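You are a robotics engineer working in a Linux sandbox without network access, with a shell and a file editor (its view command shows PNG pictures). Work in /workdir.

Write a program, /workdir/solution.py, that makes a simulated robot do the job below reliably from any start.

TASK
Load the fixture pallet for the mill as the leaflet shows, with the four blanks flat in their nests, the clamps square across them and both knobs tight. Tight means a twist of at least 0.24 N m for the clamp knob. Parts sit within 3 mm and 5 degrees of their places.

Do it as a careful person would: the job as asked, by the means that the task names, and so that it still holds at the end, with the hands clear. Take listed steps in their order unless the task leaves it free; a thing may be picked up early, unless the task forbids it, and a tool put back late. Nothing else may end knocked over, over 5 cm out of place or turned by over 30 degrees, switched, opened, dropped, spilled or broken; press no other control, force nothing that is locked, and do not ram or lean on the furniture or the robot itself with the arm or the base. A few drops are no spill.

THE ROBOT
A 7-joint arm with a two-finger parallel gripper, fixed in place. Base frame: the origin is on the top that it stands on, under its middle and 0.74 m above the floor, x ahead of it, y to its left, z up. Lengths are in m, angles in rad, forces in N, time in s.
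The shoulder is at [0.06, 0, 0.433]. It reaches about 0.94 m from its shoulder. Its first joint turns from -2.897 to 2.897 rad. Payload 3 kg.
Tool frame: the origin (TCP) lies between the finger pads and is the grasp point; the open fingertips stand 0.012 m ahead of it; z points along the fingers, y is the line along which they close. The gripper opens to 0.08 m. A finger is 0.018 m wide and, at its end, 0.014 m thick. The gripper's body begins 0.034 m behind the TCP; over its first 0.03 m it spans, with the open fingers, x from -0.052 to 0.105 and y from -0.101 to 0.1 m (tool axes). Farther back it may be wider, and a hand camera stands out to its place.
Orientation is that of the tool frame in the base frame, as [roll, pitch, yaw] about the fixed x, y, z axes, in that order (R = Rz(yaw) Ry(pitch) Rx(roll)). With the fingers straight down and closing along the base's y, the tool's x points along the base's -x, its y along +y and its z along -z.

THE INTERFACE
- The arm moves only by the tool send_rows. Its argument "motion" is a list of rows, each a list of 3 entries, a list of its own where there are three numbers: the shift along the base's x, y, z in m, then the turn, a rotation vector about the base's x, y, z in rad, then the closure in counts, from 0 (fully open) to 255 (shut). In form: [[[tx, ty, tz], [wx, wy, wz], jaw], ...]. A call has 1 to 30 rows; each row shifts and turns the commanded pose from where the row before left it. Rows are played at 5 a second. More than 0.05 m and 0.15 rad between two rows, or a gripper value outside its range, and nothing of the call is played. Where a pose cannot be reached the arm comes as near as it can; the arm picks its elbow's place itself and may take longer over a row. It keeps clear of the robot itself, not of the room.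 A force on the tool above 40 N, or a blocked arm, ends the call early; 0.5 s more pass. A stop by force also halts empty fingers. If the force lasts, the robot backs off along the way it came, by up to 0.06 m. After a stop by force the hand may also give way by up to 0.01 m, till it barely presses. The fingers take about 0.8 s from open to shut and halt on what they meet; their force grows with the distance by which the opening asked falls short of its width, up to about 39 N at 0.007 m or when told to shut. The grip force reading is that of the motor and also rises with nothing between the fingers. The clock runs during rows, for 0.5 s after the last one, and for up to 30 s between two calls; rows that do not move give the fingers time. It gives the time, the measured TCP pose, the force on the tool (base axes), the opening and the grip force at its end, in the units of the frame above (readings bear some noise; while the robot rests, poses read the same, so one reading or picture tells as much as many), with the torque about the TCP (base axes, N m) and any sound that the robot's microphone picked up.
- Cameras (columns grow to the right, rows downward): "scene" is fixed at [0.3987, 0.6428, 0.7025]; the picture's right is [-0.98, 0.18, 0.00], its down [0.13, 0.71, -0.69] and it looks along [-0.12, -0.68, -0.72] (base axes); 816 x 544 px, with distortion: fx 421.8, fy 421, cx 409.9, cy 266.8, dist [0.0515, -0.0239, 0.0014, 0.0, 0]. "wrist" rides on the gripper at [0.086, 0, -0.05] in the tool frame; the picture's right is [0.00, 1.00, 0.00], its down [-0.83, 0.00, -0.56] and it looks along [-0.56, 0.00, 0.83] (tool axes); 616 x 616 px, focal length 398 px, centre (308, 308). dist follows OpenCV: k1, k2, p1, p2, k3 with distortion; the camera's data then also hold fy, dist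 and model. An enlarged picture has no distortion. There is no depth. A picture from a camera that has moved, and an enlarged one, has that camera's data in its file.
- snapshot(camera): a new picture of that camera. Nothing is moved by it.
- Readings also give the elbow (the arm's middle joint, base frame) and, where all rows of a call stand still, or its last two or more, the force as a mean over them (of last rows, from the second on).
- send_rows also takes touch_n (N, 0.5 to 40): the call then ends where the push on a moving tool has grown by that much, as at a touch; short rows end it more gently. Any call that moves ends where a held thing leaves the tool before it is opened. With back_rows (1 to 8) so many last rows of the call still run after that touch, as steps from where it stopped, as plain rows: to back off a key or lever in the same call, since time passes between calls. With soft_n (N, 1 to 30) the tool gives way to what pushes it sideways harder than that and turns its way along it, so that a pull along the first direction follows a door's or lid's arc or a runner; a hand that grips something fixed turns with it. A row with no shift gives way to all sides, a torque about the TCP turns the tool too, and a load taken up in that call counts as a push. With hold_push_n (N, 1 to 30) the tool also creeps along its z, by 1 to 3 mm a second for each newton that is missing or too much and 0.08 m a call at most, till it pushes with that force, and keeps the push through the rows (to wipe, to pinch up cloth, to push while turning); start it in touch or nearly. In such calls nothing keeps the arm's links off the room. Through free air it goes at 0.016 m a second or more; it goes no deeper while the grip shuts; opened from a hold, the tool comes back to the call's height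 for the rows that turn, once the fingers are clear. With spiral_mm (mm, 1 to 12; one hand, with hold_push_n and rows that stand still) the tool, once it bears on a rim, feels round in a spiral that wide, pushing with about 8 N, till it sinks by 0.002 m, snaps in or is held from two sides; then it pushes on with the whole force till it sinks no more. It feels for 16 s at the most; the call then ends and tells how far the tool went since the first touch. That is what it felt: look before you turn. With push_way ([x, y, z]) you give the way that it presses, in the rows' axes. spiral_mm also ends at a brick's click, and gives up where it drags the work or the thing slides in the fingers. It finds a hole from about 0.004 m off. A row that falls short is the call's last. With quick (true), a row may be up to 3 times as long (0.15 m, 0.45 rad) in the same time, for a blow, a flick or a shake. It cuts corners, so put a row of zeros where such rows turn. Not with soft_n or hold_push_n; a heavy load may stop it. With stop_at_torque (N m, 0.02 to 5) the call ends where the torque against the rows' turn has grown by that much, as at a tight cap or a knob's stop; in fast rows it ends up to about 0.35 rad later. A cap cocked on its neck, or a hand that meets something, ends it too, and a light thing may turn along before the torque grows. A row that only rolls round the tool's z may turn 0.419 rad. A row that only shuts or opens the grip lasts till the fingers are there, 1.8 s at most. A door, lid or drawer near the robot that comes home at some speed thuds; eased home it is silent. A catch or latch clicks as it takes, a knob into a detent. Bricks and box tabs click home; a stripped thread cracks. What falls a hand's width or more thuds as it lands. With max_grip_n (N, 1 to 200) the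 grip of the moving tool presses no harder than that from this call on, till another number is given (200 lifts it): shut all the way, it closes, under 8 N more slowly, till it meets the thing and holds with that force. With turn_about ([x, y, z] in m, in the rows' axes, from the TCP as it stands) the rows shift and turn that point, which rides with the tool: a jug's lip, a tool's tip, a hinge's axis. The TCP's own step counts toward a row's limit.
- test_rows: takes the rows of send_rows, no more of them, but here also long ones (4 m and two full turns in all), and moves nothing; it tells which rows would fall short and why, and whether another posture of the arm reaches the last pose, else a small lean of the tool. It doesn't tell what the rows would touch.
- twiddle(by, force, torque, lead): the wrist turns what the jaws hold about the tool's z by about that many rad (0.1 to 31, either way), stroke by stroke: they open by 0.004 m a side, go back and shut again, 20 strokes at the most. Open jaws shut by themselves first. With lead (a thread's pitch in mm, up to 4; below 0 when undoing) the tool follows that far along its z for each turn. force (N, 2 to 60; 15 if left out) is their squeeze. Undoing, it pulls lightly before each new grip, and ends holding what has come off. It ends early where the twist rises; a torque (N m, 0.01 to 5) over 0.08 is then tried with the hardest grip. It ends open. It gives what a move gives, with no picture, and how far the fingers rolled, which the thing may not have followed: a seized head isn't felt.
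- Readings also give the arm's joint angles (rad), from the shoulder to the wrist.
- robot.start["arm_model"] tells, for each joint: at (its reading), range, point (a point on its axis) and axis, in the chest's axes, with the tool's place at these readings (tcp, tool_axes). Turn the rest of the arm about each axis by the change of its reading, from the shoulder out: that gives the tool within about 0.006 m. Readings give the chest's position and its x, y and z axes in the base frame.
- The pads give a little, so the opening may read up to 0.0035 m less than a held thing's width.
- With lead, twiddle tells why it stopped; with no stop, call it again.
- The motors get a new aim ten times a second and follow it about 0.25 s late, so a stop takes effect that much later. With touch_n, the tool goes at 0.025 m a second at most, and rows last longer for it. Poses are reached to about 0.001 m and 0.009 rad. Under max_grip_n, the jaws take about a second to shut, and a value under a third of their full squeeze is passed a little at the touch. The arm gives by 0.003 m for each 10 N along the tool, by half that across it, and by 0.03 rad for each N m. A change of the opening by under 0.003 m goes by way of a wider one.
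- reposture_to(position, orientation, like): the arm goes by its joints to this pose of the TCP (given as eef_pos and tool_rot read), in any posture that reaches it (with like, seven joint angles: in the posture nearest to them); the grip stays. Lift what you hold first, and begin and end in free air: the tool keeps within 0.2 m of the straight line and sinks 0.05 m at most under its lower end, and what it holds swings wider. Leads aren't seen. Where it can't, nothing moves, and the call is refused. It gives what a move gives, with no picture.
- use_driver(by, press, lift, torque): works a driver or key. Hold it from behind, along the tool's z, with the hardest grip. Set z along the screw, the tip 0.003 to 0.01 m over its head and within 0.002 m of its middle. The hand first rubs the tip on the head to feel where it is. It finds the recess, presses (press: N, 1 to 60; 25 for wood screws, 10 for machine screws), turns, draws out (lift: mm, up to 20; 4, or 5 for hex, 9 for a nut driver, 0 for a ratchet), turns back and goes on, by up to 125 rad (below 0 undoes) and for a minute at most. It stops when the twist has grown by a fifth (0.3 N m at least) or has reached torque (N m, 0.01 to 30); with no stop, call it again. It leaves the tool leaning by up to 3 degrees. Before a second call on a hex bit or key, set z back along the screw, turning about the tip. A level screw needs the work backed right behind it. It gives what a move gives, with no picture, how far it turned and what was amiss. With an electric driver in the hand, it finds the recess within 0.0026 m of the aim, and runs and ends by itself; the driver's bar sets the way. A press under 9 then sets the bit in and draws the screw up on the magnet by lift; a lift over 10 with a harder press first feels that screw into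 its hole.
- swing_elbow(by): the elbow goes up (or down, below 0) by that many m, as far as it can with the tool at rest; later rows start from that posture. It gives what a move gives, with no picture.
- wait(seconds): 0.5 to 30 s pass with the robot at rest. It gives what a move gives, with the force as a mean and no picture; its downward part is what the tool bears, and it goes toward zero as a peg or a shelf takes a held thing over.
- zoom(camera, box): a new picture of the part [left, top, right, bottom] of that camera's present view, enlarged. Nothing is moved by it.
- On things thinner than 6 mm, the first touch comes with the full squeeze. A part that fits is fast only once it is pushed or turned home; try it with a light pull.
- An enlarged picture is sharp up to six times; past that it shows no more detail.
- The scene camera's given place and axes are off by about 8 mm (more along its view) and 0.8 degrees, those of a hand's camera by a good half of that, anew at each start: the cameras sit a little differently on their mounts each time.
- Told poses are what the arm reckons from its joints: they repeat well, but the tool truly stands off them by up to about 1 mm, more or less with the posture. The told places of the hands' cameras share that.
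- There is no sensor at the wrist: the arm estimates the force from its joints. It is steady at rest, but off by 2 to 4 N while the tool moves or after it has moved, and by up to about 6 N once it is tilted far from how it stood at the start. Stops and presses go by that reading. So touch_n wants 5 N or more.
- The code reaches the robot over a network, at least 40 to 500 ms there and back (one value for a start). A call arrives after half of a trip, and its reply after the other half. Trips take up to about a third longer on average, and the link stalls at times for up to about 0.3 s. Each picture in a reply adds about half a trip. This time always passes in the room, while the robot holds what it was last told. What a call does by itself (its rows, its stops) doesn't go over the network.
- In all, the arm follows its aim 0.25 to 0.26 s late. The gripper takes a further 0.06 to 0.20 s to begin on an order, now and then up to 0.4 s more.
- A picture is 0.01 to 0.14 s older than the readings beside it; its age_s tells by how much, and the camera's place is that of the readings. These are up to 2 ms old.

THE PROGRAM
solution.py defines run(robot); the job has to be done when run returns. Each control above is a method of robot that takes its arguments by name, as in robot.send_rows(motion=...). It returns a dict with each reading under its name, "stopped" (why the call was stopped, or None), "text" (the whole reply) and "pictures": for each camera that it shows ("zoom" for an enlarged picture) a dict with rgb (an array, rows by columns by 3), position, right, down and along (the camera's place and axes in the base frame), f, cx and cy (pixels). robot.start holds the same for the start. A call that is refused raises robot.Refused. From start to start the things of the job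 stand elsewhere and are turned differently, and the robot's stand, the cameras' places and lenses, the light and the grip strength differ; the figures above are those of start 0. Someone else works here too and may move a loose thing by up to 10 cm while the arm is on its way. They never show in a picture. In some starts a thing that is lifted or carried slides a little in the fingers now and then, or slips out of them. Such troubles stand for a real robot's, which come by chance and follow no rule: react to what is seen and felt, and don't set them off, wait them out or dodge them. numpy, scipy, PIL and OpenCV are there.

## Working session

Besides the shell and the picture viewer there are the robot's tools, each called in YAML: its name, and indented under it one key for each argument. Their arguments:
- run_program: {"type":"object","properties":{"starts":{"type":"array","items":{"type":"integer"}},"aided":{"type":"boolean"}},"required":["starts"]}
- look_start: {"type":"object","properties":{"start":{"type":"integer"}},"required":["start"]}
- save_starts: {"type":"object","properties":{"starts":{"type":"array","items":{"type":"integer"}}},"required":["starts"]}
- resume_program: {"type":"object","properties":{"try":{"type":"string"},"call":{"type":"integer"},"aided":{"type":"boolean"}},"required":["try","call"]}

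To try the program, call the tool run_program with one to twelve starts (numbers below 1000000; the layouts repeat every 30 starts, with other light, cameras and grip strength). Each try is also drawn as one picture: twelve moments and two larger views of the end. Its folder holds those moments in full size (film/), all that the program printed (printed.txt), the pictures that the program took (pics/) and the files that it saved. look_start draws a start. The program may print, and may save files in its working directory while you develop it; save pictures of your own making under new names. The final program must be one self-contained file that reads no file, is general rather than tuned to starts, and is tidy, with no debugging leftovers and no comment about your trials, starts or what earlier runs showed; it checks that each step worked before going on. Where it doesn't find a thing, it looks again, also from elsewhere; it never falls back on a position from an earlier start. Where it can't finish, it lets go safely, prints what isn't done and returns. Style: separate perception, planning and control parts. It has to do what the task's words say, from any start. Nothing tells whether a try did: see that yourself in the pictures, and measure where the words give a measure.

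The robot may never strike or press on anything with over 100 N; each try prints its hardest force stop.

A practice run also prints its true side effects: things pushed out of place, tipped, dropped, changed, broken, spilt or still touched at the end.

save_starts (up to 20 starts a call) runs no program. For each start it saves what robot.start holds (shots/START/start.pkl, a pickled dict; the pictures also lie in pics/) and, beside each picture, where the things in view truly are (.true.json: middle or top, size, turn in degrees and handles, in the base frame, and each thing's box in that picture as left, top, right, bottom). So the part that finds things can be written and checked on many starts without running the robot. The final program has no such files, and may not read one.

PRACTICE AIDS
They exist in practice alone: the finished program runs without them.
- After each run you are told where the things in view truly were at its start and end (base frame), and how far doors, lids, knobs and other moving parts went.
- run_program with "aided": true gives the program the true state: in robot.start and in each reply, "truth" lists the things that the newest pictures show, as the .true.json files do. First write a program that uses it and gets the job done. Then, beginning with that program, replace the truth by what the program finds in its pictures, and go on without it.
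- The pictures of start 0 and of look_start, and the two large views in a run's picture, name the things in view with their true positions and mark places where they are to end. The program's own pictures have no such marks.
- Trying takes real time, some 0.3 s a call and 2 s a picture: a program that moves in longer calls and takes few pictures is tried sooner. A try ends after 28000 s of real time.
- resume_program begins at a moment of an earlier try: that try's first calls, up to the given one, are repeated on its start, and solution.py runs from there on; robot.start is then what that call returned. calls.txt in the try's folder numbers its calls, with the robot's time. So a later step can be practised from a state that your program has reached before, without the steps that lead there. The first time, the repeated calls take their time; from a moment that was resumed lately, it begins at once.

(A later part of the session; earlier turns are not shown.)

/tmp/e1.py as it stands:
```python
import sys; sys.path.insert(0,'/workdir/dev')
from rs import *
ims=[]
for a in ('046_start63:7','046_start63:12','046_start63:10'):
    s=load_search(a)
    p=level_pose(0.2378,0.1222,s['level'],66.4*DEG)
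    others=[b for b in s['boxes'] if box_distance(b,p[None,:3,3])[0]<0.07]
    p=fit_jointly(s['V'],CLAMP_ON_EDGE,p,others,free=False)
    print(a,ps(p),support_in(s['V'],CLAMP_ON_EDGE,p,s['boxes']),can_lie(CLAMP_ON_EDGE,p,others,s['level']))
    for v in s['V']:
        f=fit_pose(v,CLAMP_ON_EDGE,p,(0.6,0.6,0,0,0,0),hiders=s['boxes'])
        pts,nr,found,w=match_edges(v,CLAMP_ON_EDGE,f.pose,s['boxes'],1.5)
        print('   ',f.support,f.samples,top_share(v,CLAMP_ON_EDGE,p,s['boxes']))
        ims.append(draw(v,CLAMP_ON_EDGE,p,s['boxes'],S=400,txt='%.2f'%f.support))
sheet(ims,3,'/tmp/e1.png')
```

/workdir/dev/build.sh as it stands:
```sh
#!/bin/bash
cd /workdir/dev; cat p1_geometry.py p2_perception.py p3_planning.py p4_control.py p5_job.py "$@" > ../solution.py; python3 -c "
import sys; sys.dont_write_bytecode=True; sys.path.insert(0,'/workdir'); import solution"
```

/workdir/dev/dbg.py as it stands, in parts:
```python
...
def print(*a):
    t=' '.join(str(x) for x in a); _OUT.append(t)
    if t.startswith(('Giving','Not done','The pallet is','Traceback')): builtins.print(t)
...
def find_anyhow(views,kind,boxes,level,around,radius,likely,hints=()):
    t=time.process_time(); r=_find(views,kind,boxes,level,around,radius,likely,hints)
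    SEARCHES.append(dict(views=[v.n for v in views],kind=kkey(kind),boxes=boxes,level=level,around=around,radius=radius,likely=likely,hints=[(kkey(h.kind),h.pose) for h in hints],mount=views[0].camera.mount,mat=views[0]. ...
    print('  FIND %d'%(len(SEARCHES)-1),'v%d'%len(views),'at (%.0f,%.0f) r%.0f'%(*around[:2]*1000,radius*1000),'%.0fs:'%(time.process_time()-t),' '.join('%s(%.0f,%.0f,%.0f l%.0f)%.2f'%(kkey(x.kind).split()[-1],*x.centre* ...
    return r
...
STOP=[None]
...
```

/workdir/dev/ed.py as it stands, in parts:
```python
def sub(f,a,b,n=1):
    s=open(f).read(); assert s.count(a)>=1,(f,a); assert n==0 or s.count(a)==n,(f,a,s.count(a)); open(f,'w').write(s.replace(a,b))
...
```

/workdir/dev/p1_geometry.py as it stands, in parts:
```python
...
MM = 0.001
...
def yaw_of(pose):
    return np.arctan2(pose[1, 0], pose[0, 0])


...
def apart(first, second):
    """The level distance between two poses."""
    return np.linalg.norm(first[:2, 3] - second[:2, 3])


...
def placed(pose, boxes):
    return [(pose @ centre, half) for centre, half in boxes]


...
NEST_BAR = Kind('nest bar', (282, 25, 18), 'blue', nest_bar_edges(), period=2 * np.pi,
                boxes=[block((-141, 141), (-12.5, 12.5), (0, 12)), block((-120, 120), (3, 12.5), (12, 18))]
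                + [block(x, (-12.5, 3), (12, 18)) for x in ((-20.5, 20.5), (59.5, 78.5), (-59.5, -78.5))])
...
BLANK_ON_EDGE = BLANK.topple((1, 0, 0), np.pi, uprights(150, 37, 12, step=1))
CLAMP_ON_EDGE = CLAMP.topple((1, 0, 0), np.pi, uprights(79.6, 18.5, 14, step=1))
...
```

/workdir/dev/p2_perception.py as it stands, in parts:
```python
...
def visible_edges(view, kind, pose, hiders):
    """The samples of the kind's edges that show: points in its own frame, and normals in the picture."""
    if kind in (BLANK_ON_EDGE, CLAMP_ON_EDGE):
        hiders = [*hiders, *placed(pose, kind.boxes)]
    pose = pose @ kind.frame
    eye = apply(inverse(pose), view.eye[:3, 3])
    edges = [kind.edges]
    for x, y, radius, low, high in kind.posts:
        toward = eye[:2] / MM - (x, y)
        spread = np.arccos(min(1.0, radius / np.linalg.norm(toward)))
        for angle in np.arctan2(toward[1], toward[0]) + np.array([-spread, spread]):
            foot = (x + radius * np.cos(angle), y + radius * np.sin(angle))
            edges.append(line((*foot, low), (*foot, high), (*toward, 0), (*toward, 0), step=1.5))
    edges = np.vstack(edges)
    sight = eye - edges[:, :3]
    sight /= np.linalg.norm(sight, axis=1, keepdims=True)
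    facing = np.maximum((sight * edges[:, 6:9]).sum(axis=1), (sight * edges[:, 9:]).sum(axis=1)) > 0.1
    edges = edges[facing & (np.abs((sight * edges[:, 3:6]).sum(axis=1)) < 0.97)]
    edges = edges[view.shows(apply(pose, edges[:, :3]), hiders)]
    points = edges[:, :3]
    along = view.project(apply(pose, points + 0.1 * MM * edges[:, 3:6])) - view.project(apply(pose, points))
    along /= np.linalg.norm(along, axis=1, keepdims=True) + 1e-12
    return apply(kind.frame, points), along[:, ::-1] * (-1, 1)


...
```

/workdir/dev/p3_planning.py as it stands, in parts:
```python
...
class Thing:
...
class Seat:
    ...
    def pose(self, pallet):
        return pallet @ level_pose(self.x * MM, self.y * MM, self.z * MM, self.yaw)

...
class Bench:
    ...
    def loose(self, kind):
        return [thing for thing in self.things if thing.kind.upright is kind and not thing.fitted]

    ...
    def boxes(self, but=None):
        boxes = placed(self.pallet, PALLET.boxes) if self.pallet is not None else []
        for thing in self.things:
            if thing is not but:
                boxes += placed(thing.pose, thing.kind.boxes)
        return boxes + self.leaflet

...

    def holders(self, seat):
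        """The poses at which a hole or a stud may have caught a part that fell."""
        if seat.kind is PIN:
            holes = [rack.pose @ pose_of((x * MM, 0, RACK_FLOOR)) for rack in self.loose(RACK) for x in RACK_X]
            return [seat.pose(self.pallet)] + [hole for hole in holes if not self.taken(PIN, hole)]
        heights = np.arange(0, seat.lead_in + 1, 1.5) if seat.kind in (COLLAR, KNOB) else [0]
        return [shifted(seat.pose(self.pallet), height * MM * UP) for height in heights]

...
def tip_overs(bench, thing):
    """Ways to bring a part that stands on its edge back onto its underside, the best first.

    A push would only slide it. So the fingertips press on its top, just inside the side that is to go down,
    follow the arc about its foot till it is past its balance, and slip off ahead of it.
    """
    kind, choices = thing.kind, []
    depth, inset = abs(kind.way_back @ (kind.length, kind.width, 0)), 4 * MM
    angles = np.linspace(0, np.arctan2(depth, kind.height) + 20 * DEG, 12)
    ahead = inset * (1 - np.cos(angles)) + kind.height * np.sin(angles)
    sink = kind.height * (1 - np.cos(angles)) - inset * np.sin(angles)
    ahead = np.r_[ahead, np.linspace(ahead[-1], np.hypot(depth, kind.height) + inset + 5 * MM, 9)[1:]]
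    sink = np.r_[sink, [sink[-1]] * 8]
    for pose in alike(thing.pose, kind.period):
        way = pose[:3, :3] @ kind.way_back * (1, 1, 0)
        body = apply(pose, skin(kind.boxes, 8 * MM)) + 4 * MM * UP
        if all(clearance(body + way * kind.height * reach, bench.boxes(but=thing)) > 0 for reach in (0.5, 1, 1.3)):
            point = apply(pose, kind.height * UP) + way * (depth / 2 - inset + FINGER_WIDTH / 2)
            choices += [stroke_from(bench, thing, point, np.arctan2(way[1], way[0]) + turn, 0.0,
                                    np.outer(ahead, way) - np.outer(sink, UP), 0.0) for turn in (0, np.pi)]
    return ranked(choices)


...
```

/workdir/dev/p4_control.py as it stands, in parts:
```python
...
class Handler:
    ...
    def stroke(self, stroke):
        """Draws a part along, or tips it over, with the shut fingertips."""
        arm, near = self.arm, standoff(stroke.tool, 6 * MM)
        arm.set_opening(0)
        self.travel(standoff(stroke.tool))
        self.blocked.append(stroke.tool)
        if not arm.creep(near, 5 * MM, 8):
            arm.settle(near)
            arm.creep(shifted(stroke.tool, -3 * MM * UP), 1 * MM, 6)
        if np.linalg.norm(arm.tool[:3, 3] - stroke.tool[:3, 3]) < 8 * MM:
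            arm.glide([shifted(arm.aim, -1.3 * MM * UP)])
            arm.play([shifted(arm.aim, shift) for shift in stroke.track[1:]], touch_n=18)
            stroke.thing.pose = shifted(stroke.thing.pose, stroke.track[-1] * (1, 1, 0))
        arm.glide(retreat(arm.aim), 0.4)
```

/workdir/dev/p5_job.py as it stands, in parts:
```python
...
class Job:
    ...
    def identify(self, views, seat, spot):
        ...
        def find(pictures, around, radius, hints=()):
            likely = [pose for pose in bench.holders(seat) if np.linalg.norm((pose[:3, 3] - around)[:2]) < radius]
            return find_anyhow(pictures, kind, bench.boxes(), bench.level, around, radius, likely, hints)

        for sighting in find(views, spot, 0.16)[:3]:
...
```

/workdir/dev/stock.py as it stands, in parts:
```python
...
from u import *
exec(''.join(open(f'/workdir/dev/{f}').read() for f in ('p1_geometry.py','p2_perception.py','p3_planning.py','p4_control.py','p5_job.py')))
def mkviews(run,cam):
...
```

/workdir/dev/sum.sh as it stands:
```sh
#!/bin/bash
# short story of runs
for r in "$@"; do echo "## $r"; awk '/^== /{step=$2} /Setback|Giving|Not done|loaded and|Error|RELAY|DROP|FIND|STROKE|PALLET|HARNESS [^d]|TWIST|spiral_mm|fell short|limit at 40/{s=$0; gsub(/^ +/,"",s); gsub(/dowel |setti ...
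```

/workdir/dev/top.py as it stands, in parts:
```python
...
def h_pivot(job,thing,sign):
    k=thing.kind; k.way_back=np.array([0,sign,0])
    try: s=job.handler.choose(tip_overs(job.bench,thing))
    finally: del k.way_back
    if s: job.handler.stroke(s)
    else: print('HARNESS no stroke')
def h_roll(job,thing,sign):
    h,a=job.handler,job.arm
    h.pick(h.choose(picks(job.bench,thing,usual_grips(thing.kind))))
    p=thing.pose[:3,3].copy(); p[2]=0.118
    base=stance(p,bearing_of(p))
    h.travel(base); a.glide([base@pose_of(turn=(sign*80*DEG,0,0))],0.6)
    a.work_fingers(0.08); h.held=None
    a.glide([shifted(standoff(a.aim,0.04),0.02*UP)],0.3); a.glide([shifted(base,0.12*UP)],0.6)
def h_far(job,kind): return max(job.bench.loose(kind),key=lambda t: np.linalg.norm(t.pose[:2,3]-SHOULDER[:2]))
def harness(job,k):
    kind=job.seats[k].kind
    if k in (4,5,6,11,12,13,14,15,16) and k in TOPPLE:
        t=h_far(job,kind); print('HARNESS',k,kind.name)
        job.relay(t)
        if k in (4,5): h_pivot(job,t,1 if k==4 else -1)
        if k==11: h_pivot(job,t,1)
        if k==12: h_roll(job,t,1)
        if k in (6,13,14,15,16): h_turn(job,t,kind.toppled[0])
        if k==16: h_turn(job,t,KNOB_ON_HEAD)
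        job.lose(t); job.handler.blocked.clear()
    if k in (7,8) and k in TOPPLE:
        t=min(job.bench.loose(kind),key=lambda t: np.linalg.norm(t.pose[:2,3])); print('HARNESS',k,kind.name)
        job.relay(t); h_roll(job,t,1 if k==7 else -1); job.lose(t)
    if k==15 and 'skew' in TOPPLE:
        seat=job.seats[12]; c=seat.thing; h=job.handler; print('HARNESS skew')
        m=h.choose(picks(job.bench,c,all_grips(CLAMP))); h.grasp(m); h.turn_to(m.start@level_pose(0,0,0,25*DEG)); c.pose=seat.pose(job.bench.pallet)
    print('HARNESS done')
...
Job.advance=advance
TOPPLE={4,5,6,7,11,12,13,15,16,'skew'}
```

View /tmp/e2.png

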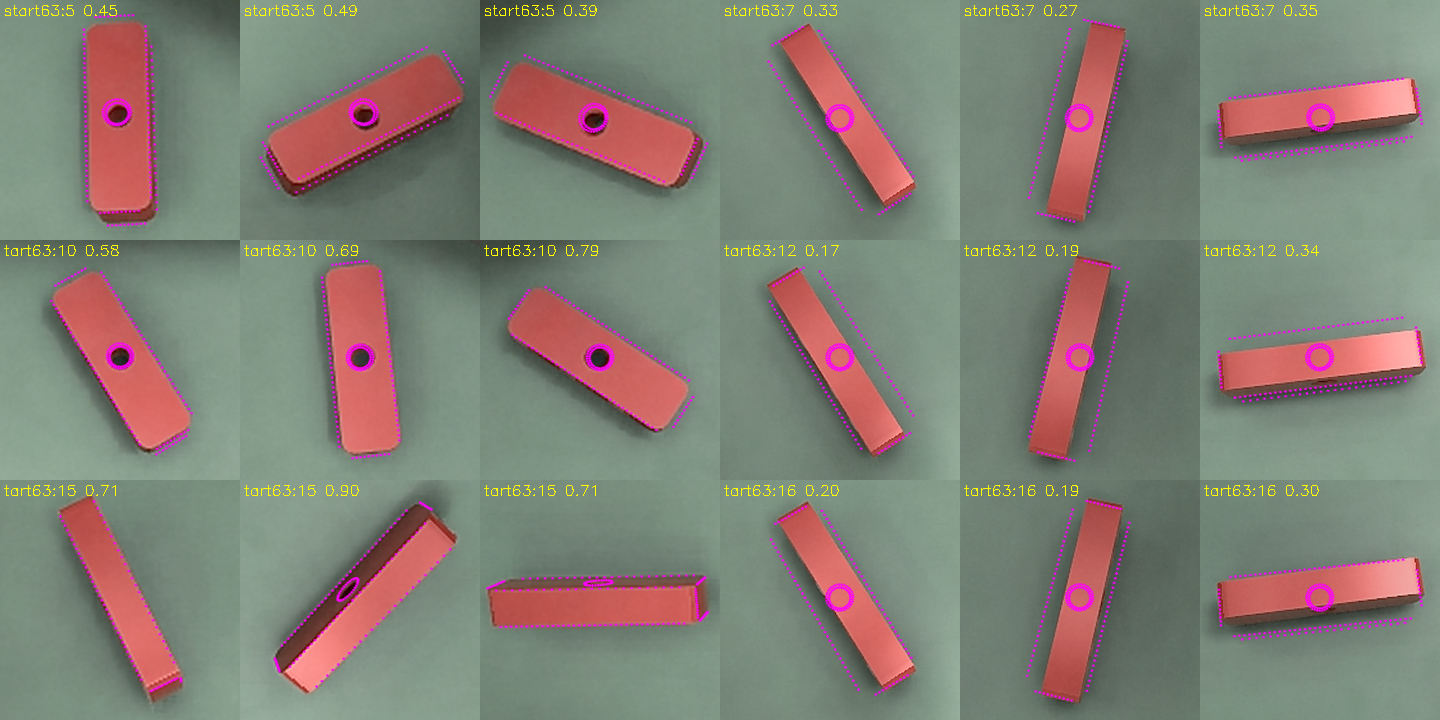

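```bash
cd /workdir/dev; python3 - <<'E'
from ed import *
sub('p2_perception.py','''    if kind in (BLANK_ON_EDGE, CLAMP_ON_EDGE):
        hiders = [*hiders, *placed(pose, kind.boxes)]
''','')
E
python3 /tmp/e1.py; python3 rs.py /tmp/e2.png 046_start63:{5,7,10,12,15,16}
```

```text
046_start63:7 (237.6 121.6 -0.3; 66.3) 0.664828373913559 True
    0.8337970129321322 112 1.0
    0.8341756629283155 112 1.0
    0.5802493919052267 187 0.9997586
046_start63:12 (237.9 121.7 -0.3; 66.7) 0.7628075630283546 True
    0.8334150713056728 112 1.0
    0.82324640755473 112 1.0
    0.7300459748274312 185 0.9986556
046_start63:10 (237.0 121.1 -0.3; 67.1) 0.7369418251525217 True
    0.8114068549622215 207 0.87292826
    0.8271998443974592 96 0.9655203
    0.6957610628888624 205 0.9463027
046_start63:5 4s clamp#0(238,122,12 l0)0.76 clamp(198,8,21 l0)0.42 clamp(171,-11,21 l0)0.18
046_start63:7 2s clamp#0(237,122,11 l1)0.68
046_start63:10 4s clamp#0(237,122,12 l0)0.73 clamp(197,4,21 l0)0.63 clamp(167,-11,21 l0)0.14
046_start63:12 2s clamp#0(238,122,12 l0)0.74
046_start63:15 4s clamp#0(238,121,12 l0)0.73 clamp#0(454,128,50 l0)0.06
046_start63:16 2s clamp#0(238,122,12 l0)0.77
```

View /tmp/e1.png

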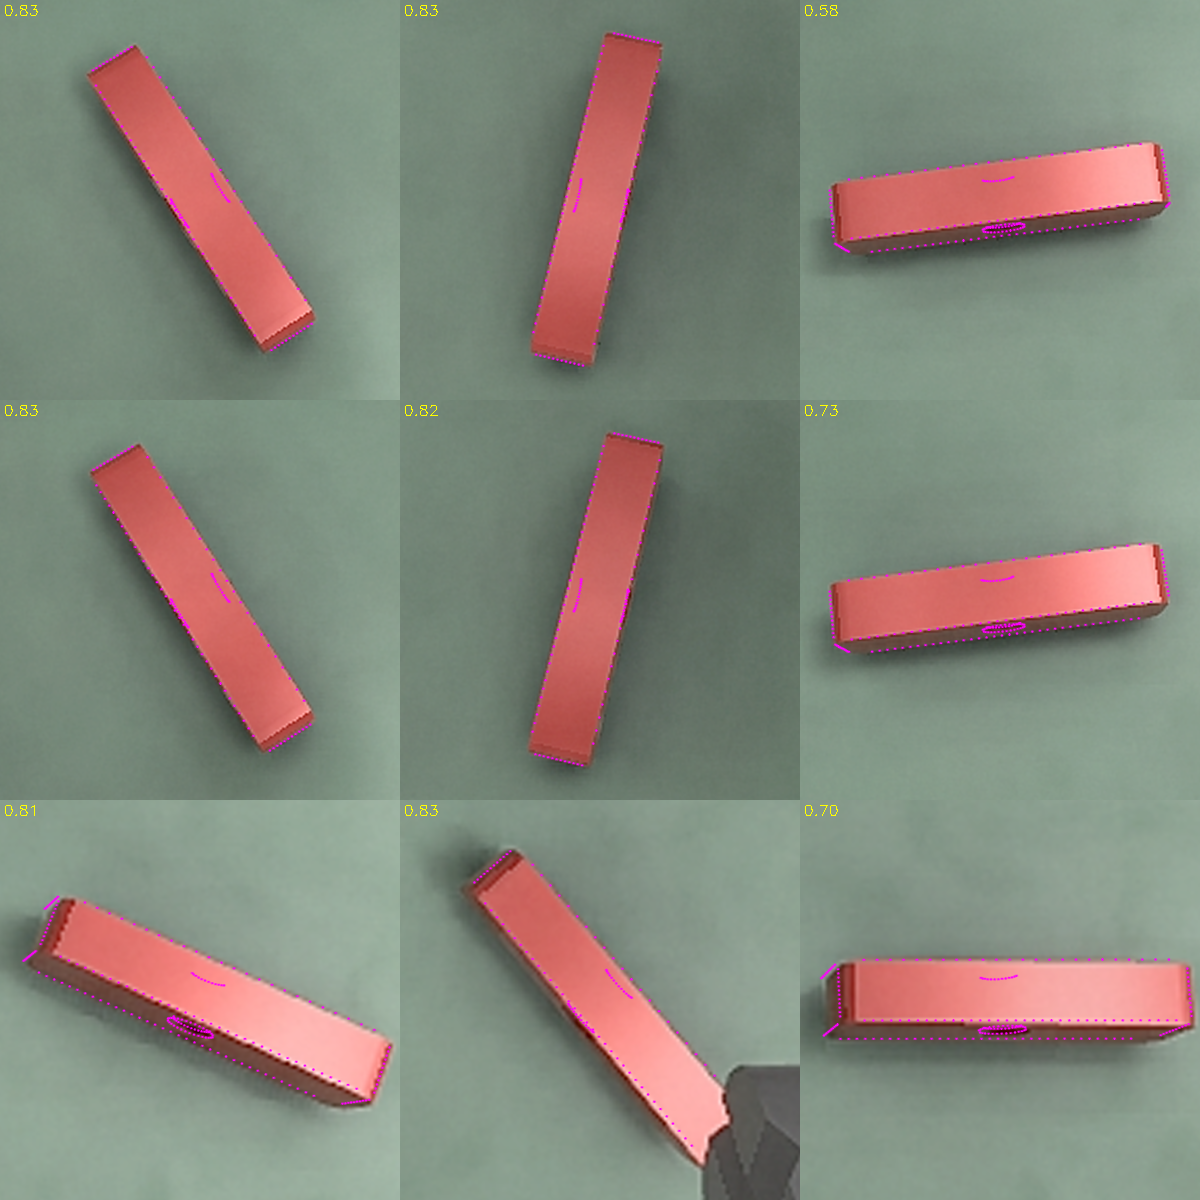

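```bash
cd /workdir/dev; python3 - <<'E'
from ed import *
sub('p3_planning.py','''    def holders(self, seat):''','''    def repeats(self, sighting):
        """Whether a sighting is only that of a known part, taken to lie higher than it does."""
        return any(thing.kind is sighting.kind and apart(thing.pose, sighting.pose) < thing.kind.width / 2
                   and (not thing.kind.period or abs(np.sin(yaw_of(thing.pose) - yaw_of(sighting.pose))) < 0.1)
                   for thing in self.things)

    def holders(self, seat):''')
sub('p5_job.py','''            return find_anyhow(pictures, kind, bench.boxes(), bench.level, around, radius, likely, hints)
''','''            found = find_anyhow(pictures, kind, bench.boxes(), bench.level, around, radius, likely, hints)
            return [sighting for sighting in found if not bench.repeats(sighting)]
''')
E
cat > /tmp/r26.py <<'E'

_sv=Job.survey
def survey(s):
    _sv(s)
    for seat in s.seats[:5]:
        seat.thing=Thing(seat.kind,seat.pose(s.bench.pallet),True); s.bench.things.append(seat.thing)
Job.survey=survey
STOP[0]=5
E
./build.sh dbg.py /tmp/r26.py
```

```text
(no output)
```

resume_program:
  try: "045_start26"
  call: 196
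  aided: true

```text
start 26: the program ran to its end; ended at 685 s after 106 calls; force stops 0; side effects: none; picture: runs/047_start26/film.png
truly, at the start (base frame, m): nest bar middle [0.424, -0.015, 0.009], turned -50.0 degrees; nest bar middle [0.37, -0.039, 0.009], turned 136.0 degrees; bar blank middle [0.664, 0.42, 0.018], turned -133.0 degrees; bar blank middle [0.711, 0.377, 0.018], turned -133.0 degrees; bar blank middle [0.757, 0.333, 0.018], turned -133.0 degrees; bar blank middle [0.804, 0.29, 0.018], turned -133.0 degrees; dowel pin middle [0.474, 0.309, 0.019], turned -142.0 degrees; dowel pin middle [0.442, 0.285, 0.019], turned -142.0 degrees; dowel pin middle [0.411, 0.26, 0.019], turned -142.0 degrees; dowel pin middle [0.379, 0.235, 0.019], turned -142.0 degrees; setting post middle [0.467, 0.208, 0.019], turned -131.0 degrees; bridge clamp middle [0.22, -0.049, 0.007], turned -111.0 degrees; thrust collar middle [0.417, 0.176, 0.005], turned -122.0 degrees; bridge clamp middle [0.274, -0.089, 0.007], turned -121.0 degrees; thrust collar middle [0.382, 0.126, 0.005], turned -106.0 degrees; clamp knob middle [0.34, -0.107, 0.011], turned -147.0 degrees
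truly, at the end (base frame, m): nest bar middle [0.522, 0.186, 0.029], turned 45.0 degrees; nest bar middle [0.323, -0.301, 0.013], turned 135.0 degrees; bar blank middle [0.664, 0.42, 0.018], turned -133.0 degrees; bar blank middle [0.711, 0.377, 0.018], turned -133.0 degrees; bar blank middle [0.757, 0.333, 0.018], turned -133.0 degrees; bar blank middle [0.804, 0.29, 0.018], turned -133.0 degrees; dowel pin middle [0.614, 0.277, 0.02], turned -150.0 degrees; dowel pin middle [0.429, 0.093, 0.02], turned 167.0 degrees; dowel pin middle [0.532, -0.009, 0.02], turned 150.0 degrees; dowel pin middle [0.716, 0.175, 0.02], turned -180.0 degrees; setting post middle [0.467, 0.208, 0.019], turned -131.0 degrees; bridge clamp middle [0.22, -0.049, 0.007], turned -111.0 degrees; thrust collar middle [0.417, 0.176, 0.005], turned -122.0 degrees; bridge clamp middle [0.274, -0.089, 0.007], turned -121.0 degrees; thrust collar middle [0.382, 0.126, 0.005], turned -106.0 degrees; clamp knob middle [0.34, -0.107, 0.011], turned -147.0 degrees
Giving up: the pallet could not be measured.
Not done: 4 x dowel pin, 2 x nest bar, 1 x setting post, 4 x blank, 2 x bridge clamp, 2 x thrust collar, 2 x clamp knob.
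```

```bash
cd /workdir/dev; cut -c1-200 ../runs/047_start26/dbg.txt | head -30; ls ../runs/047_start26/pics | head -20
```

```text
      [23] test: row 2, 3, 4, 5, 6, 7 (row 2: the arm would meet the robot's body; short by 0.017 m and 0.0
      [24] test: row 3, 4, 5, 6, 7, 8 (row 3: the arm would meet the robot's body; short by 0.116 m and 0.6
      [25] test: row 2, 3, 4, 5, 6, 7 (row 2: the arm would meet the robot's body; short by 0.017 m and 0.0
      [26] test: row 3, 4, 5, 6, 7, 8 (row 3: the arm would meet the robot's body; short by 0.116 m and 0.6
      [27] test: row 2, 3, 4, 5, 6, 7 (row 2: the arm would meet the robot's body; short by 0.017 m and 0.0
      [28] test: row 3, 4, 5, 6, 7, 8 (row 3: the arm would meet the robot's body; short by 0.116 m and 0.6
      [29] test: row 2, 3, 4, 5, 6, 7 (row 2: the arm would meet the robot's body; short by 0.017 m and 0.0
      [30] test: row 3, 4, 5, 6, 7, 8 (row 3: the arm would meet the robot's body; short by 0.116 m and 0.6
      [32] t507 reposture_to {'position': [0.46, 0.0, 0.3], 'like': [np.float64(-0.0), 0, 0, 2.4, 0, 0.7, 0], 'orientation': [3.141592653589793, 2.220446049250313e-16, 3.141592653589793]} [460.   -0.3
Setback: the pallet was not found.
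      [57] test: row 2, 3, 4, 5, 6, 7 (row 2: the arm would meet the robot's body; short by 0.017 m and 0.0
      [58] test: row 3, 4, 5, 6, 7, 8 (row 3: the arm would meet the robot's body; short by 0.117 m and 0.6
      [59] test: row 2, 3, 4, 5, 6, 7 (row 2: the arm would meet the robot's body; short by 0.017 m and 0.0
      [60] test: row 3, 4, 5, 6, 7, 8 (row 3: the arm would meet the robot's body; short by 0.117 m and 0.6
      [61] test: row 2, 3, 4, 5, 6, 7 (row 2: the arm would meet the robot's body; short by 0.017 m and 0.0
      [62] test: row 3, 4, 5, 6, 7, 8 (row 3: the arm would meet the robot's body; short by 0.117 m and 0.6
      [63] test: row 2, 3, 4, 5, 6, 7 (row 2: the arm would meet the robot's body; short by 0.017 m and 0.0
      [64] test: row 3, 4, 5, 6, 7, 8 (row 3: the arm would meet the robot's body; short by 0.117 m and 0.6
      [66] t597 reposture_to {'position': [0.46, 0.0, 0.3], 'like': [np.float64(-0.0), 0, 0, 2.4, 0, 0.7, 0], 'orientation': [3.141592653589793, 2.220446049250313e-16, 3.141592653589793]} [459.9  -0.2
Setback: the pallet was not found.
      [88] test: row 2, 3 (row 2: the arm would meet the robot's body; short by 0.081 m and 0.175 rad; anot
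      [89] test: row 3 (row 3: the arm would meet the robot's body; short by 0.075 m and 0.14 rad; another 
      [90] test: row 2, 3 (row 2: the arm would meet the robot's body; short by 0.081 m and 0.175 rad; anot
      [91] test: row 3 (row 3: the arm would meet the robot's body; short by 0.075 m and 0.14 rad; another 
      [92] test: row 2, 3 (row 2: the arm would meet the robot's body; short by 0.081 m and 0.175 rad; anot
      [93] test: row 3 (row 3: the arm would meet the robot's body; short by 0.075 m and 0.14 rad; another 
      [94] test: row 2, 3 (row 2: the arm would meet the robot's body; short by 0.081 m and 0.175 rad; anot
      [95] test: row 3 (row 3: the arm would meet the robot's body; short by 0.075 m and 0.14 rad; another 
      [97] t684 reposture_to {'position': [0.46, 0.0, 0.3], 'like': [np.float64(-0.0), 0, 0, 2.4, 0, 0.7, 0], 'orientation': [3.141592653589793, 2.220446049250313e-16, 3.141592653589793]} [460.4  -0.1
      [98] test: row 4, 5 (row 4: the arm would meet the robot's body; short by 0.181 m and 0.506 rad; anot
233_wrist.json
233_wrist.png
236_wrist.json
236_wrist.png
239_wrist.json
239_wrist.png
243_wrist.json
243_wrist.png
246_wrist.json
246_wrist.png
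249_wrist.json
249_wrist.png
253_wrist.json
253_wrist.png
266_wrist.json
266_wrist.png
270_wrist.json
270_wrist.png
273_wrist.json
273_wrist.png
```

View /workdir/runs/047_start26/film.png

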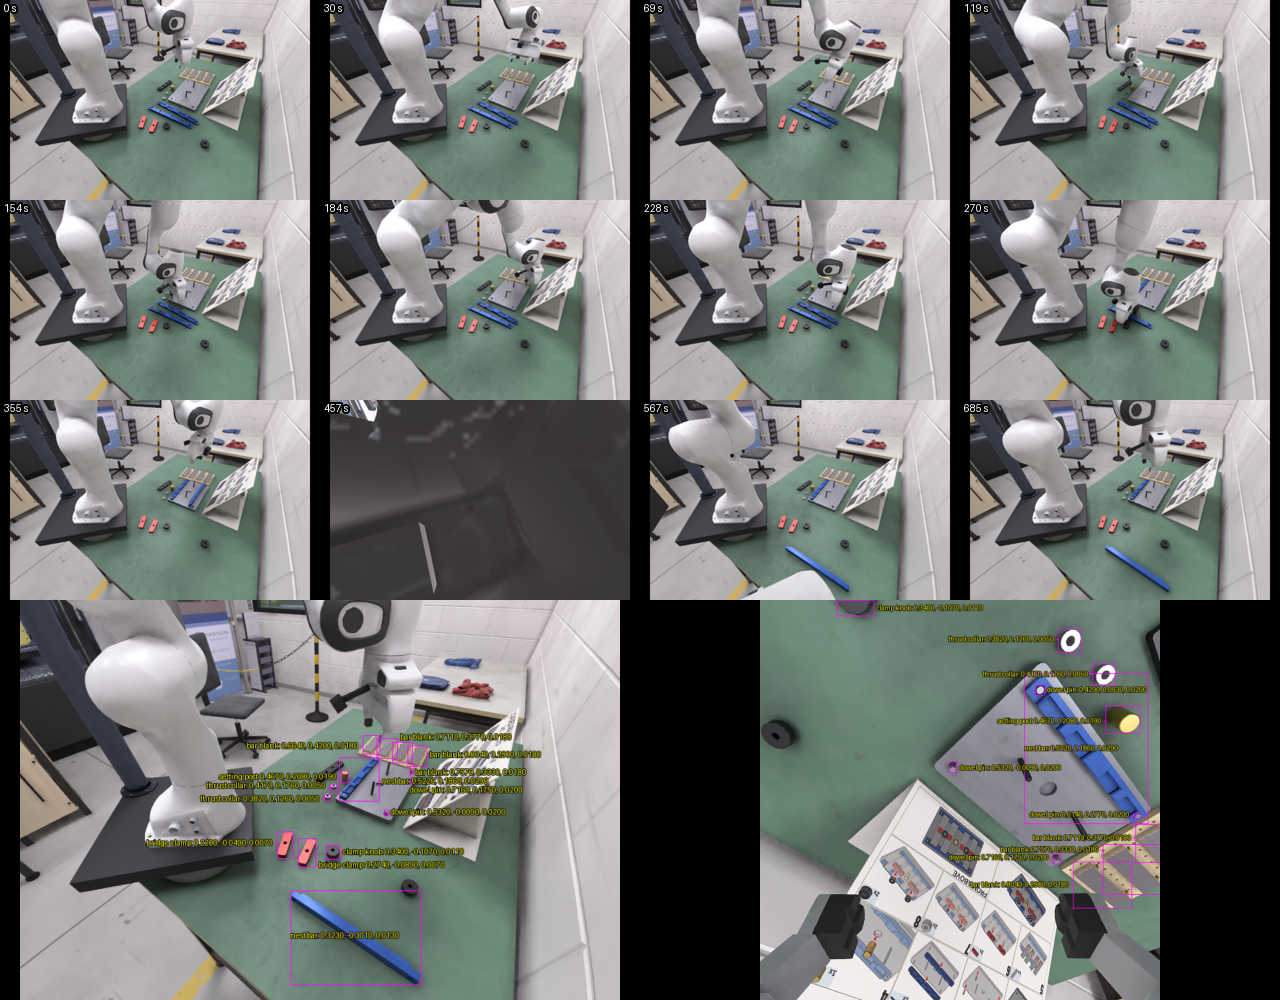

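```bash
cd /workdir/dev; cat > /tmp/r26.py <<'E'

_sv=Job.survey
def survey(s):
    global SURE
    SURE=0.3; _sv(s); SURE=0.7
    for seat in s.seats[:5]:
        seat.thing=Thing(seat.kind,seat.pose(s.bench.pallet),True); s.bench.things.append(seat.thing)
    s.last_seen[NEST_BAR]=np.array([0.32,-0.3,0])
Job.survey=survey
STOP[0]=5
E
./build.sh dbg.py /tmp/r26.py
```

```text
(no output)
```

resume_program:
  try: "045_start26"
  call: 196
  aided: true

```text
start 26: the program ran to its end; ended at 1059 s after 257 calls; force stops 0; side effects: none; picture: runs/048_start26/film.png
truly, at the start (base frame, m): nest bar middle [0.424, -0.015, 0.009], turned -50.0 degrees; nest bar middle [0.37, -0.039, 0.009], turned 136.0 degrees; bar blank middle [0.664, 0.42, 0.018], turned -133.0 degrees; bar blank middle [0.711, 0.377, 0.018], turned -133.0 degrees; bar blank middle [0.757, 0.333, 0.018], turned -133.0 degrees; bar blank middle [0.804, 0.29, 0.018], turned -133.0 degrees; dowel pin middle [0.474, 0.309, 0.019], turned -142.0 degrees; dowel pin middle [0.442, 0.285, 0.019], turned -142.0 degrees; dowel pin middle [0.411, 0.26, 0.019], turned -142.0 degrees; dowel pin middle [0.379, 0.235, 0.019], turned -142.0 degrees; setting post middle [0.467, 0.208, 0.019], turned -131.0 degrees; bridge clamp middle [0.22, -0.049, 0.007], turned -111.0 degrees; thrust collar middle [0.417, 0.176, 0.005], turned -122.0 degrees; bridge clamp middle [0.274, -0.089, 0.007], turned -121.0 degrees; thrust collar middle [0.382, 0.126, 0.005], turned -106.0 degrees; clamp knob middle [0.34, -0.107, 0.011], turned -147.0 degrees
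truly, at the end (base frame, m): nest bar middle [0.522, 0.186, 0.029], turned 45.0 degrees; nest bar middle [0.625, 0.083, 0.029], turned -135.0 degrees; bar blank middle [0.664, 0.42, 0.018], turned -133.0 degrees; bar blank middle [0.711, 0.377, 0.018], turned -133.0 degrees; bar blank middle [0.757, 0.333, 0.018], turned -133.0 degrees; bar blank middle [0.804, 0.29, 0.018], turned -133.0 degrees; dowel pin middle [0.532, -0.009, 0.02], turned 150.0 degrees; dowel pin middle [0.716, 0.175, 0.02], turned 180.0 degrees; setting post middle [0.467, 0.208, 0.019], turned -131.0 degrees; bridge clamp middle [0.22, -0.049, 0.007], turned -111.0 degrees; thrust collar middle [0.417, 0.176, 0.005], turned -122.0 degrees; bridge clamp middle [0.274, -0.089, 0.007], turned -121.0 degrees; thrust collar middle [0.382, 0.126, 0.005], turned -106.0 degrees; clamp knob middle [0.34, -0.107, 0.011], turned -147.0 degrees; clamp knob middle [0.489, -0.242, 0.011], turned -111.0 degrees; fixture pallet middle [0.573, 0.134, 0.038], turned -135.0 degrees
Giving up: practice stop.
Not done: 1 x setting post, 4 x blank, 2 x bridge clamp, 2 x thrust collar, 2 x clamp knob.
```

```bash
cd /workdir/dev; ./sum.sh ../runs/048_start26; grep -n -A4 STROKE ../runs/048_start26/dbg.txt | cut -c1-220
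```

```text
## ../runs/048_start26
[5] FIND 0 (320,-300) r160 bar#0(322,-301,13 l0)0.54 bar(262,-246,9 l0)0.04
[5] FIND 1 (322,-301) r15 bar#0(322,-301,13 l0)0.62  
[5] pick (322.5 -301.1 0.3; 134.8 lean 0.0) bar#0 turn 4 tilt 0 open 28 RELAY
[5] Setback: the bar is not where it was.
[5] FIND 2 (322,-301) r160 bar#0(272,-222,13 l0)0.67 bar#2(177,-404,9 l0)0.03
[5] FIND 3 (272,-222) r15 bar#1(272,-222,13 l0)0.61 bar(259,-231,33 l9)0.01
[5] pick (271.7 -222.3 0.3; -44.9 lean 0.0) bar#1 turn 1 tilt 0 open 28 RELAY
[5] Setback: the bar is not where it was.
[5] FIND 4 (272,-222) r160 bar#0(271,-222,13 l0)0.65 bar#1(286,-212,33 l10)0.12
[5] FIND 5 (271,-222) r15 bar#0(271,-222,13 l0)0.67  
[5] pick (271.5 -222.3 0.3; 134.9 lean 0.0) bar#0 turn 1 tilt 0 open 28 RELAY
[5] STROKE bar#0 (465.8 -122.9 0.3; 135.0 lean 0.0) shift [-28.15 -28.15  -7.62]
[5] FIND 6 (438,-151) r160 bar#0(469,-123,13 l2)0.56 bar#2(463,-87,9 l0)0.05
[5] FIND 7 (469,-123) r15 bar#0(468,-124,13 l0)0.63 bar#0(434,-124,13 l0)0.04
[5] pick (468.0 -123.5 0.3; 135.0 lean 0.0) bar#0 turn -28 tilt 0 open 28 RELAY
[5] STROKE bar#0 (320.8 -298.3 0.3; 135.0 lean 0.0) shift [-28.15 -28.15  -7.62]
[5] FIND 8 (293,-326) r160 bar(314,-308,9 l0)0.76 bar#2(370,-365,14 l3)0.19
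[5] Giving up: practice stop.
[5] Not done: 1 x post, 4 x blank, 2 x clamp, 2 x collar, 2 x nob.
46:  STROKE nest bar#0 (465.8 -122.9 0.3; 135.0 lean 0.0) tool [ 455.86 -132.77   37.28] [ 0.  0. -1.] shift [-28.15 -28.15  -7.62] cost 0.4
47-      [156] t822 send_rows {'touch_n': 6} [ 455.4 -133.2   37.4] F [-1.8, -0.9, 1.9] M [0.26, -0.16, 0.24] w0.0 ['stopped in row 9: touch']
48-  FIND 6 v3 at (438,-151) r160 34s: bar#0(469,-123,13 l2)0.56 bar#2(463,-87,9 l0)0.05 bar#0(435,-81,13 l0)0.01
49-  FIND 7 v3 at (469,-123) r15 14s: bar#0(468,-124,13 l0)0.63 bar#0(434,-124,13 l0)0.04 bar(455,-130,39 l15)0.00
50-stock #38 rack(426,273) clamp(274,-88) clamp(220,-49) post(467,208) blank(664,420) blank(756,332) blank(804,290) blank(710,376) knob(489,-243) knob(340,-107) collar(382,126) collar(417,176) tray(734,354) bar(468,-124)
--
58:  STROKE nest bar#0 (320.8 -298.3 0.3; 135.0 lean 0.0) tool [ 310.85 -308.23   37.28] [ 0.  0. -1.] shift [-28.15 -28.15  -7.62] cost 0.6
59-      [204] t943 send_rows {'touch_n': 6} [ 311.1 -308.6   37.4] F [-2.5, -1.3, 2.4] M [0.28, -0.23, -0.05] w0.0 ['stopped in row 9: touch']
60-  FIND 8 v3 at (293,-326) r160 33s: bar(314,-308,9 l0)0.76 bar#2(370,-365,14 l3)0.19 bar(256,-253,9 l0)0.18
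61-stock #47 rack(426,273) clamp(274,-88) clamp(220,-49) post(467,208) blank(664,420) blank(756,332) blank(804,290) blank(710,376) knob(489,-243) knob(340,-107) collar(382,126) collar(417,176) tray(734,354) bar(314,-308)
62-  pick (313.6 -308.1 0.3; 135.8 lean 0.0) hold [ 0.  0. 15.] nest bar turn 6 tilt 0 open 31 cost 0.5 put turn 33
```

```bash
cd /workdir/dev; cat calls.py; python3 calls.py 048_start26 152 162 | cut -c1-220; echo; python3 calls.py 048_start26 200 209 | cut -c1-220
```

```text
import pickle,sys,numpy as np
np.set_printoptions(precision=2,suppress=True,linewidth=220)
L=pickle.load(open(f'/workdir/runs/{sys.argv[1]}/log.pkl','rb'))
for f in L[int(sys.argv[2]):int(sys.argv[3])+1]:
    if 'eef_pos' in f: print(f['n'],f['tag'],'t%.0f'%f['t'],np.round(np.array(f['eef_pos'])*1000,1),np.round(np.degrees(f['tool_rot'])),'w%.1f'%(f['grip_width']*1000),'F',f['ft_force'],'q',np.array(f['joint angles']),len(f['kw'].get('motion',[])),(f.get('stopped') or '')[:70])
    else: print(f['n'],f['tag'],str(f.get('would fall short') or '')[:150])
152 test_rows 
153 test_rows 
154 send_rows t816 [ 455.5 -133.    97.5] [ 180.    0. -135.] w0.0 F [-0.8, -1.4, 1.5] q [-2.21 -0.93  2.15  2.45  1.51  0.74 -2.09] 20 
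155 send_rows t819 [ 455.6 -132.7   43.1] [-180.    0. -135.] w0.0 F [-3.3, -0.8, 2.7] q [-2.31 -1.04  2.29  2.37  1.65  0.71 -2.16] 11 
156 send_rows t822 [ 455.4 -133.2   37.4] [ 180.    0. -135.] w0.0 F [-1.8, -0.9, 1.9] q [-2.32 -1.06  2.3   2.35  1.67  0.71 -2.17] 9 stopped in row 9: the force on the tool changed by as much as was aske
157 send_rows t823 [ 455.4 -133.2   37.4] [ 180.    0. -135.] w0.0 F [-1.7, -0.7, 4.6] q [-2.32 -1.06  2.3   2.35  1.67  0.71 -2.17] 3 
158 send_rows t827 [ 428.4 -160.6   28.5] [-180.    0. -135.] w0.0 F [-2.5, -0.9, 1.1] q [-2.37 -1.09  2.3   2.38  1.74  0.73 -2.29] 19 
159 send_rows t829 [ 427.7 -160.5   52.6] [-180.    0. -135.] w0.0 F [-2.7, -1.6, -0.9] q [-2.33 -1.04  2.25  2.42  1.68  0.74 -2.26] 5 
160 test_rows 
161 send_rows t834 [ 470.3 -163.5  264. ] [-180.  -32.  158.] w79.9 F [-3.4, -1.5, 2.9] q [-2.27 -1.03  1.72  2.09  0.79  1.64 -0.65] 19 
162 snapshot 

200 test_rows 
201 test_rows 
202 send_rows t938 [ 310.5 -309.1   97.7] [ 180.    0. -135.] w0.0 F [-2.0, -0.2, 2.1] q [-2.52 -1.28  1.98  2.51  1.73  1.1  -2.65] 20 
203 send_rows t941 [ 310.8 -308.7   43.1] [ 180.    0. -135.] w0.0 F [-2.9, 0.1, 1.3] q [-2.59 -1.35  2.12  2.43  1.85  1.06 -2.68] 11 
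204 send_rows t943 [ 311.1 -308.6   37.4] [ 180.    0. -135.] w0.0 F [-2.5, -1.3, 2.4] q [-2.6  -1.36  2.13  2.42  1.86  1.05 -2.69] 9 stopped in row 9: the force on the tool changed by as much as was aske
205 send_rows t945 [ 311.1 -308.6   37.3] [ 180.    0. -135.] w0.0 F [-2.8, -0.2, 6.4] q [-2.6  -1.36  2.13  2.42  1.87  1.05 -2.69] 3 
206 send_rows t949 [ 283.1 -336.2   28.6] [ 180.    0. -135.] w0.0 F [-1.2, -0.4, 2.2] q [-2.69 -1.42  2.13  2.4   1.89  1.08 -2.77] 19 
207 send_rows t951 [ 282.6 -336.5   52.7] [ 180.    0. -135.] w0.0 F [-3.5, -0.6, 1.3] q [-2.67 -1.38  2.08  2.44  1.84  1.1  -2.77] 5 
208 test_rows 
209 send_rows t956 [ 313.4 -356.5  263.1] [-180.  -33.  125.] w79.6 F [-4.4, -2.2, 3.1] q [-2.81 -1.33  1.59  2.07  0.97  1.84 -0.79] 23 
```

```bash
cd /workdir/dev; python3 - <<'E'
from ed import *
sub('p3_planning.py','''    sink = kind.height * (1 - np.cos(angles)) - inset * np.sin(angles)
''','''    sink = kind.height * (1 - np.cos(angles)) - inset * np.sin(angles) + 1.2 * MM
''')
sub('p4_control.py','for shift in stroke.track[1:]]','for shift in stroke.track]')
sub('top.py','''        t=h_far(job,kind); print('HARNESS',k,kind.name)
''','''        if not job.bench.loose(kind): return
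        t=h_far(job,kind); print('HARNESS',k,kind.name)
''')
sub('top.py','''        if k==12: h_roll(job,t,1)''','''        if k==12: h_pivot(job,t,1)''')
sub('top.py',"TOPPLE={4,5,6,7,11,12,13,15,16,'skew'}","TOPPLE={11,13,15,16,'skew'}")
E
./resume.sh 046_start63 11 99 top.py
```

```text
call 474
```

resume_program:
  try: "046_start63"
  call: 474
  aided: true

```text
start 63: the program ran to its end; ended at 1595 s after 297 calls; force stops 2, the hardest at 40 N; side effects: none; picture: runs/049_start63/film.png
truly, at the start (base frame, m): nest bar middle [0.414, -0.008, 0.009], turned -49.0 degrees; nest bar middle [0.401, -0.083, 0.009], turned 138.0 degrees; bar blank middle [0.703, 0.448, 0.018], turned -138.0 degrees; bar blank middle [0.745, 0.401, 0.018], turned -138.0 degrees; bar blank middle [0.788, 0.354, 0.018], turned -138.0 degrees; bar blank middle [0.831, 0.306, 0.018], turned -138.0 degrees; dowel pin middle [0.554, 0.323, 0.019], turned -164.0 degrees; dowel pin middle [0.515, 0.312, 0.019], turned -164.0 degrees; dowel pin middle [0.477, 0.3, 0.019], turned -164.0 degrees; dowel pin middle [0.438, 0.289, 0.019], turned -164.0 degrees; setting post middle [0.437, 0.204, 0.019], turned -116.0 degrees; bridge clamp middle [0.223, 0.128, 0.007], turned -114.0 degrees; thrust collar middle [0.37, 0.187, 0.005], turned -122.0 degrees; bridge clamp middle [0.194, 0.004, 0.007], turned -147.0 degrees; thrust collar middle [0.344, 0.242, 0.005], turned -113.0 degrees; clamp knob middle [0.268, -0.101, 0.011], turned -159.0 degrees
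truly, at the end (base frame, m): nest bar middle [0.52, 0.185, 0.029], turned 45.0 degrees; nest bar middle [0.624, 0.082, 0.029], turned -135.0 degrees; bar blank middle [0.502, 0.064, 0.038], turned 135.0 degrees; bar blank middle [0.543, 0.106, 0.038], turned 135.0 degrees; bar blank middle [0.6, 0.163, 0.038], turned 135.0 degrees; bar blank middle [0.641, 0.204, 0.038], turned 135.0 degrees; dowel pin middle [0.613, 0.277, 0.02], turned -168.0 degrees; setting post middle [0.573, 0.134, 0.031], turned -117.0 degrees; bridge clamp middle [0.622, 0.183, 0.051], turned -135.0 degrees; thrust collar middle [0.347, -0.134, 0.005], turned 94.0 degrees; bridge clamp middle [0.368, -0.258, 0.007], turned 135.0 degrees; thrust collar middle [0.622, 0.183, 0.063], turned -131.0 degrees; clamp knob middle [0.268, -0.101, 0.011], turned -159.0 degrees; clamp knob middle [0.281, -0.342, 0.017], turned 180.0 degrees
Giving up: row 1 steps farther than a row can; nothing moved.
Not done: 2 x clamp knob.
```

```bash
cd /workdir/dev; ./sum.sh ../runs/049_start63 | cut -c1-170; tail -12 ../runs/049_start63/dbg.txt | cut -c1-250
```

```text
## ../runs/049_start63
[11] HARNESS 11 clamp
[11] STROKE clamp (223.2 128.4 -0.3; 66.4 lean 0.0) shift [ 33.7  -14.74  -8.77]
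[11] FIND 0 (257,114) r160 clamp(223,128,7 l0)0.97 clamp(198,8,21 l0)0.46
[11] STROKE clamp (223.3 128.4 -0.3; 66.4 lean 0.0) shift [51.96 30.    0.  ]
[11] [29] t1088 send_rows {'touch_n': 18} [235.8 135.6  29.4] w0.0 ['stopped in row 7: the force on the tool passed its limit at 40 N (
[11] FIND 1 (275,158) r160 clamp(229,132,7 l0)0.96 clamp(199,9,21 l0)0.49
[11] STROKE clamp (228.9 132.0 -0.3; 66.3 lean 0.0) shift [51.96 30.    0.  ]
[11] FIND 2 (281,162) r160 clamp(233,134,7 l0)0.94 clamp(198,10,21 l0)0.45
[11] STROKE clamp (232.9 134.3 -0.3; 66.2 lean 0.0) shift [51.96 30.    0.  ]
[11] [69] t1164 send_rows {'touch_n': 18} [243.3 140.2  29.1] w2.7 ['stopped in row 6: the force on the tool passed its limit at 40 N (
[11] FIND 3 (285,164) r160 clamp(239,138,7 l0)0.96 clamp(193,6,21 l0)0.36
[11] pick (239.3 137.9 -0.3; 66.3 lean 0.0) clamp turn 25 tilt 28 open 34 RELAY
[12] pick (194.6 2.5 -0.3; 33.3 lean 0.0) clamp turn 26 tilt 28 open 34 RELAY
[13] HARNESS 13 collar
[13] pick (343.9 241.8 -0.3; 45.0 lean 0.0) collar turn 5 tilt 0 open 32 RELAY
[13] HARNESS no grip
[13] FIND 4 (457,-68) r160 collar(458,-68,5 l0)0.95 collar#0(534,61,57 l10)0.35
[13] FIND 5 (458,-68) r15 collar(458,-68,5 l0)0.70  
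[15] HARNESS 15 nob
[15] pick (433.7 -231.8 -0.3; -30.0 lean 0.0) nob turn 2 tilt 0 open 45 RELAY
[15] pick (358.1 -287.3 -0.3; 30.0 lean 0.0) nob turn 74 tilt 38 open 45 RELAY
[15] HARNESS skew
[15] pick (523.7 85.2 43.7; 45.1 lean 0.0) clamp turn 35 tilt 0 open 34 RELAY
[15] Giving up: row 1 steps farther than a row can; nothing moved.
[15] Not done: 2 x nob.
      [275] t1552 send_rows {'touch_n': 7} [ 282.2 -356.4   19.5] F [-0.5, -1.2, 3.9] M [0.01, 0.01, 0.36] w35.1 ['stopped in row 16: touch']
    set down (282.6 -341.3 -0.3; -90.0 lean 0.0)
HARNESS skew
  pick (523.7 85.2 43.7; 45.1 lean 0.0) hold [ 0.  0. 14.] bridge clamp turn 35 tilt 0 open 34 cost 0.5 RELAY
    fit #50 bridge clamp d [ 0.71 -0.65  0.  ] [-0.   -0.   -0.01] s0.97 n96
    fit #51 bridge clamp d [0.07 0.41 0.  ] [-0.    0.   -0.03] s0.96 n57
Giving up: row 1 steps farther than a row can; nothing moved.
      [288] t1579 send_rows {} [ 495.4 -161.1  361.6] F [1.0, -0.9, -1.6] M [0.29, 0.17, 0.04] w23.8 ['heard: thud']
      [293] t1589 send_rows {'touch_n': 7} [ 367.7 -257.8   13.8] F [0.0, -1.7, 0.4] M [0.3, 0.09, 0.34] w23.8 ['stopped in row 15: touch']
    set down (367.7 -257.5 -0.3; -45.0 lean 0.0)
Not done: 2 x clamp knob.
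END cpu 63
```

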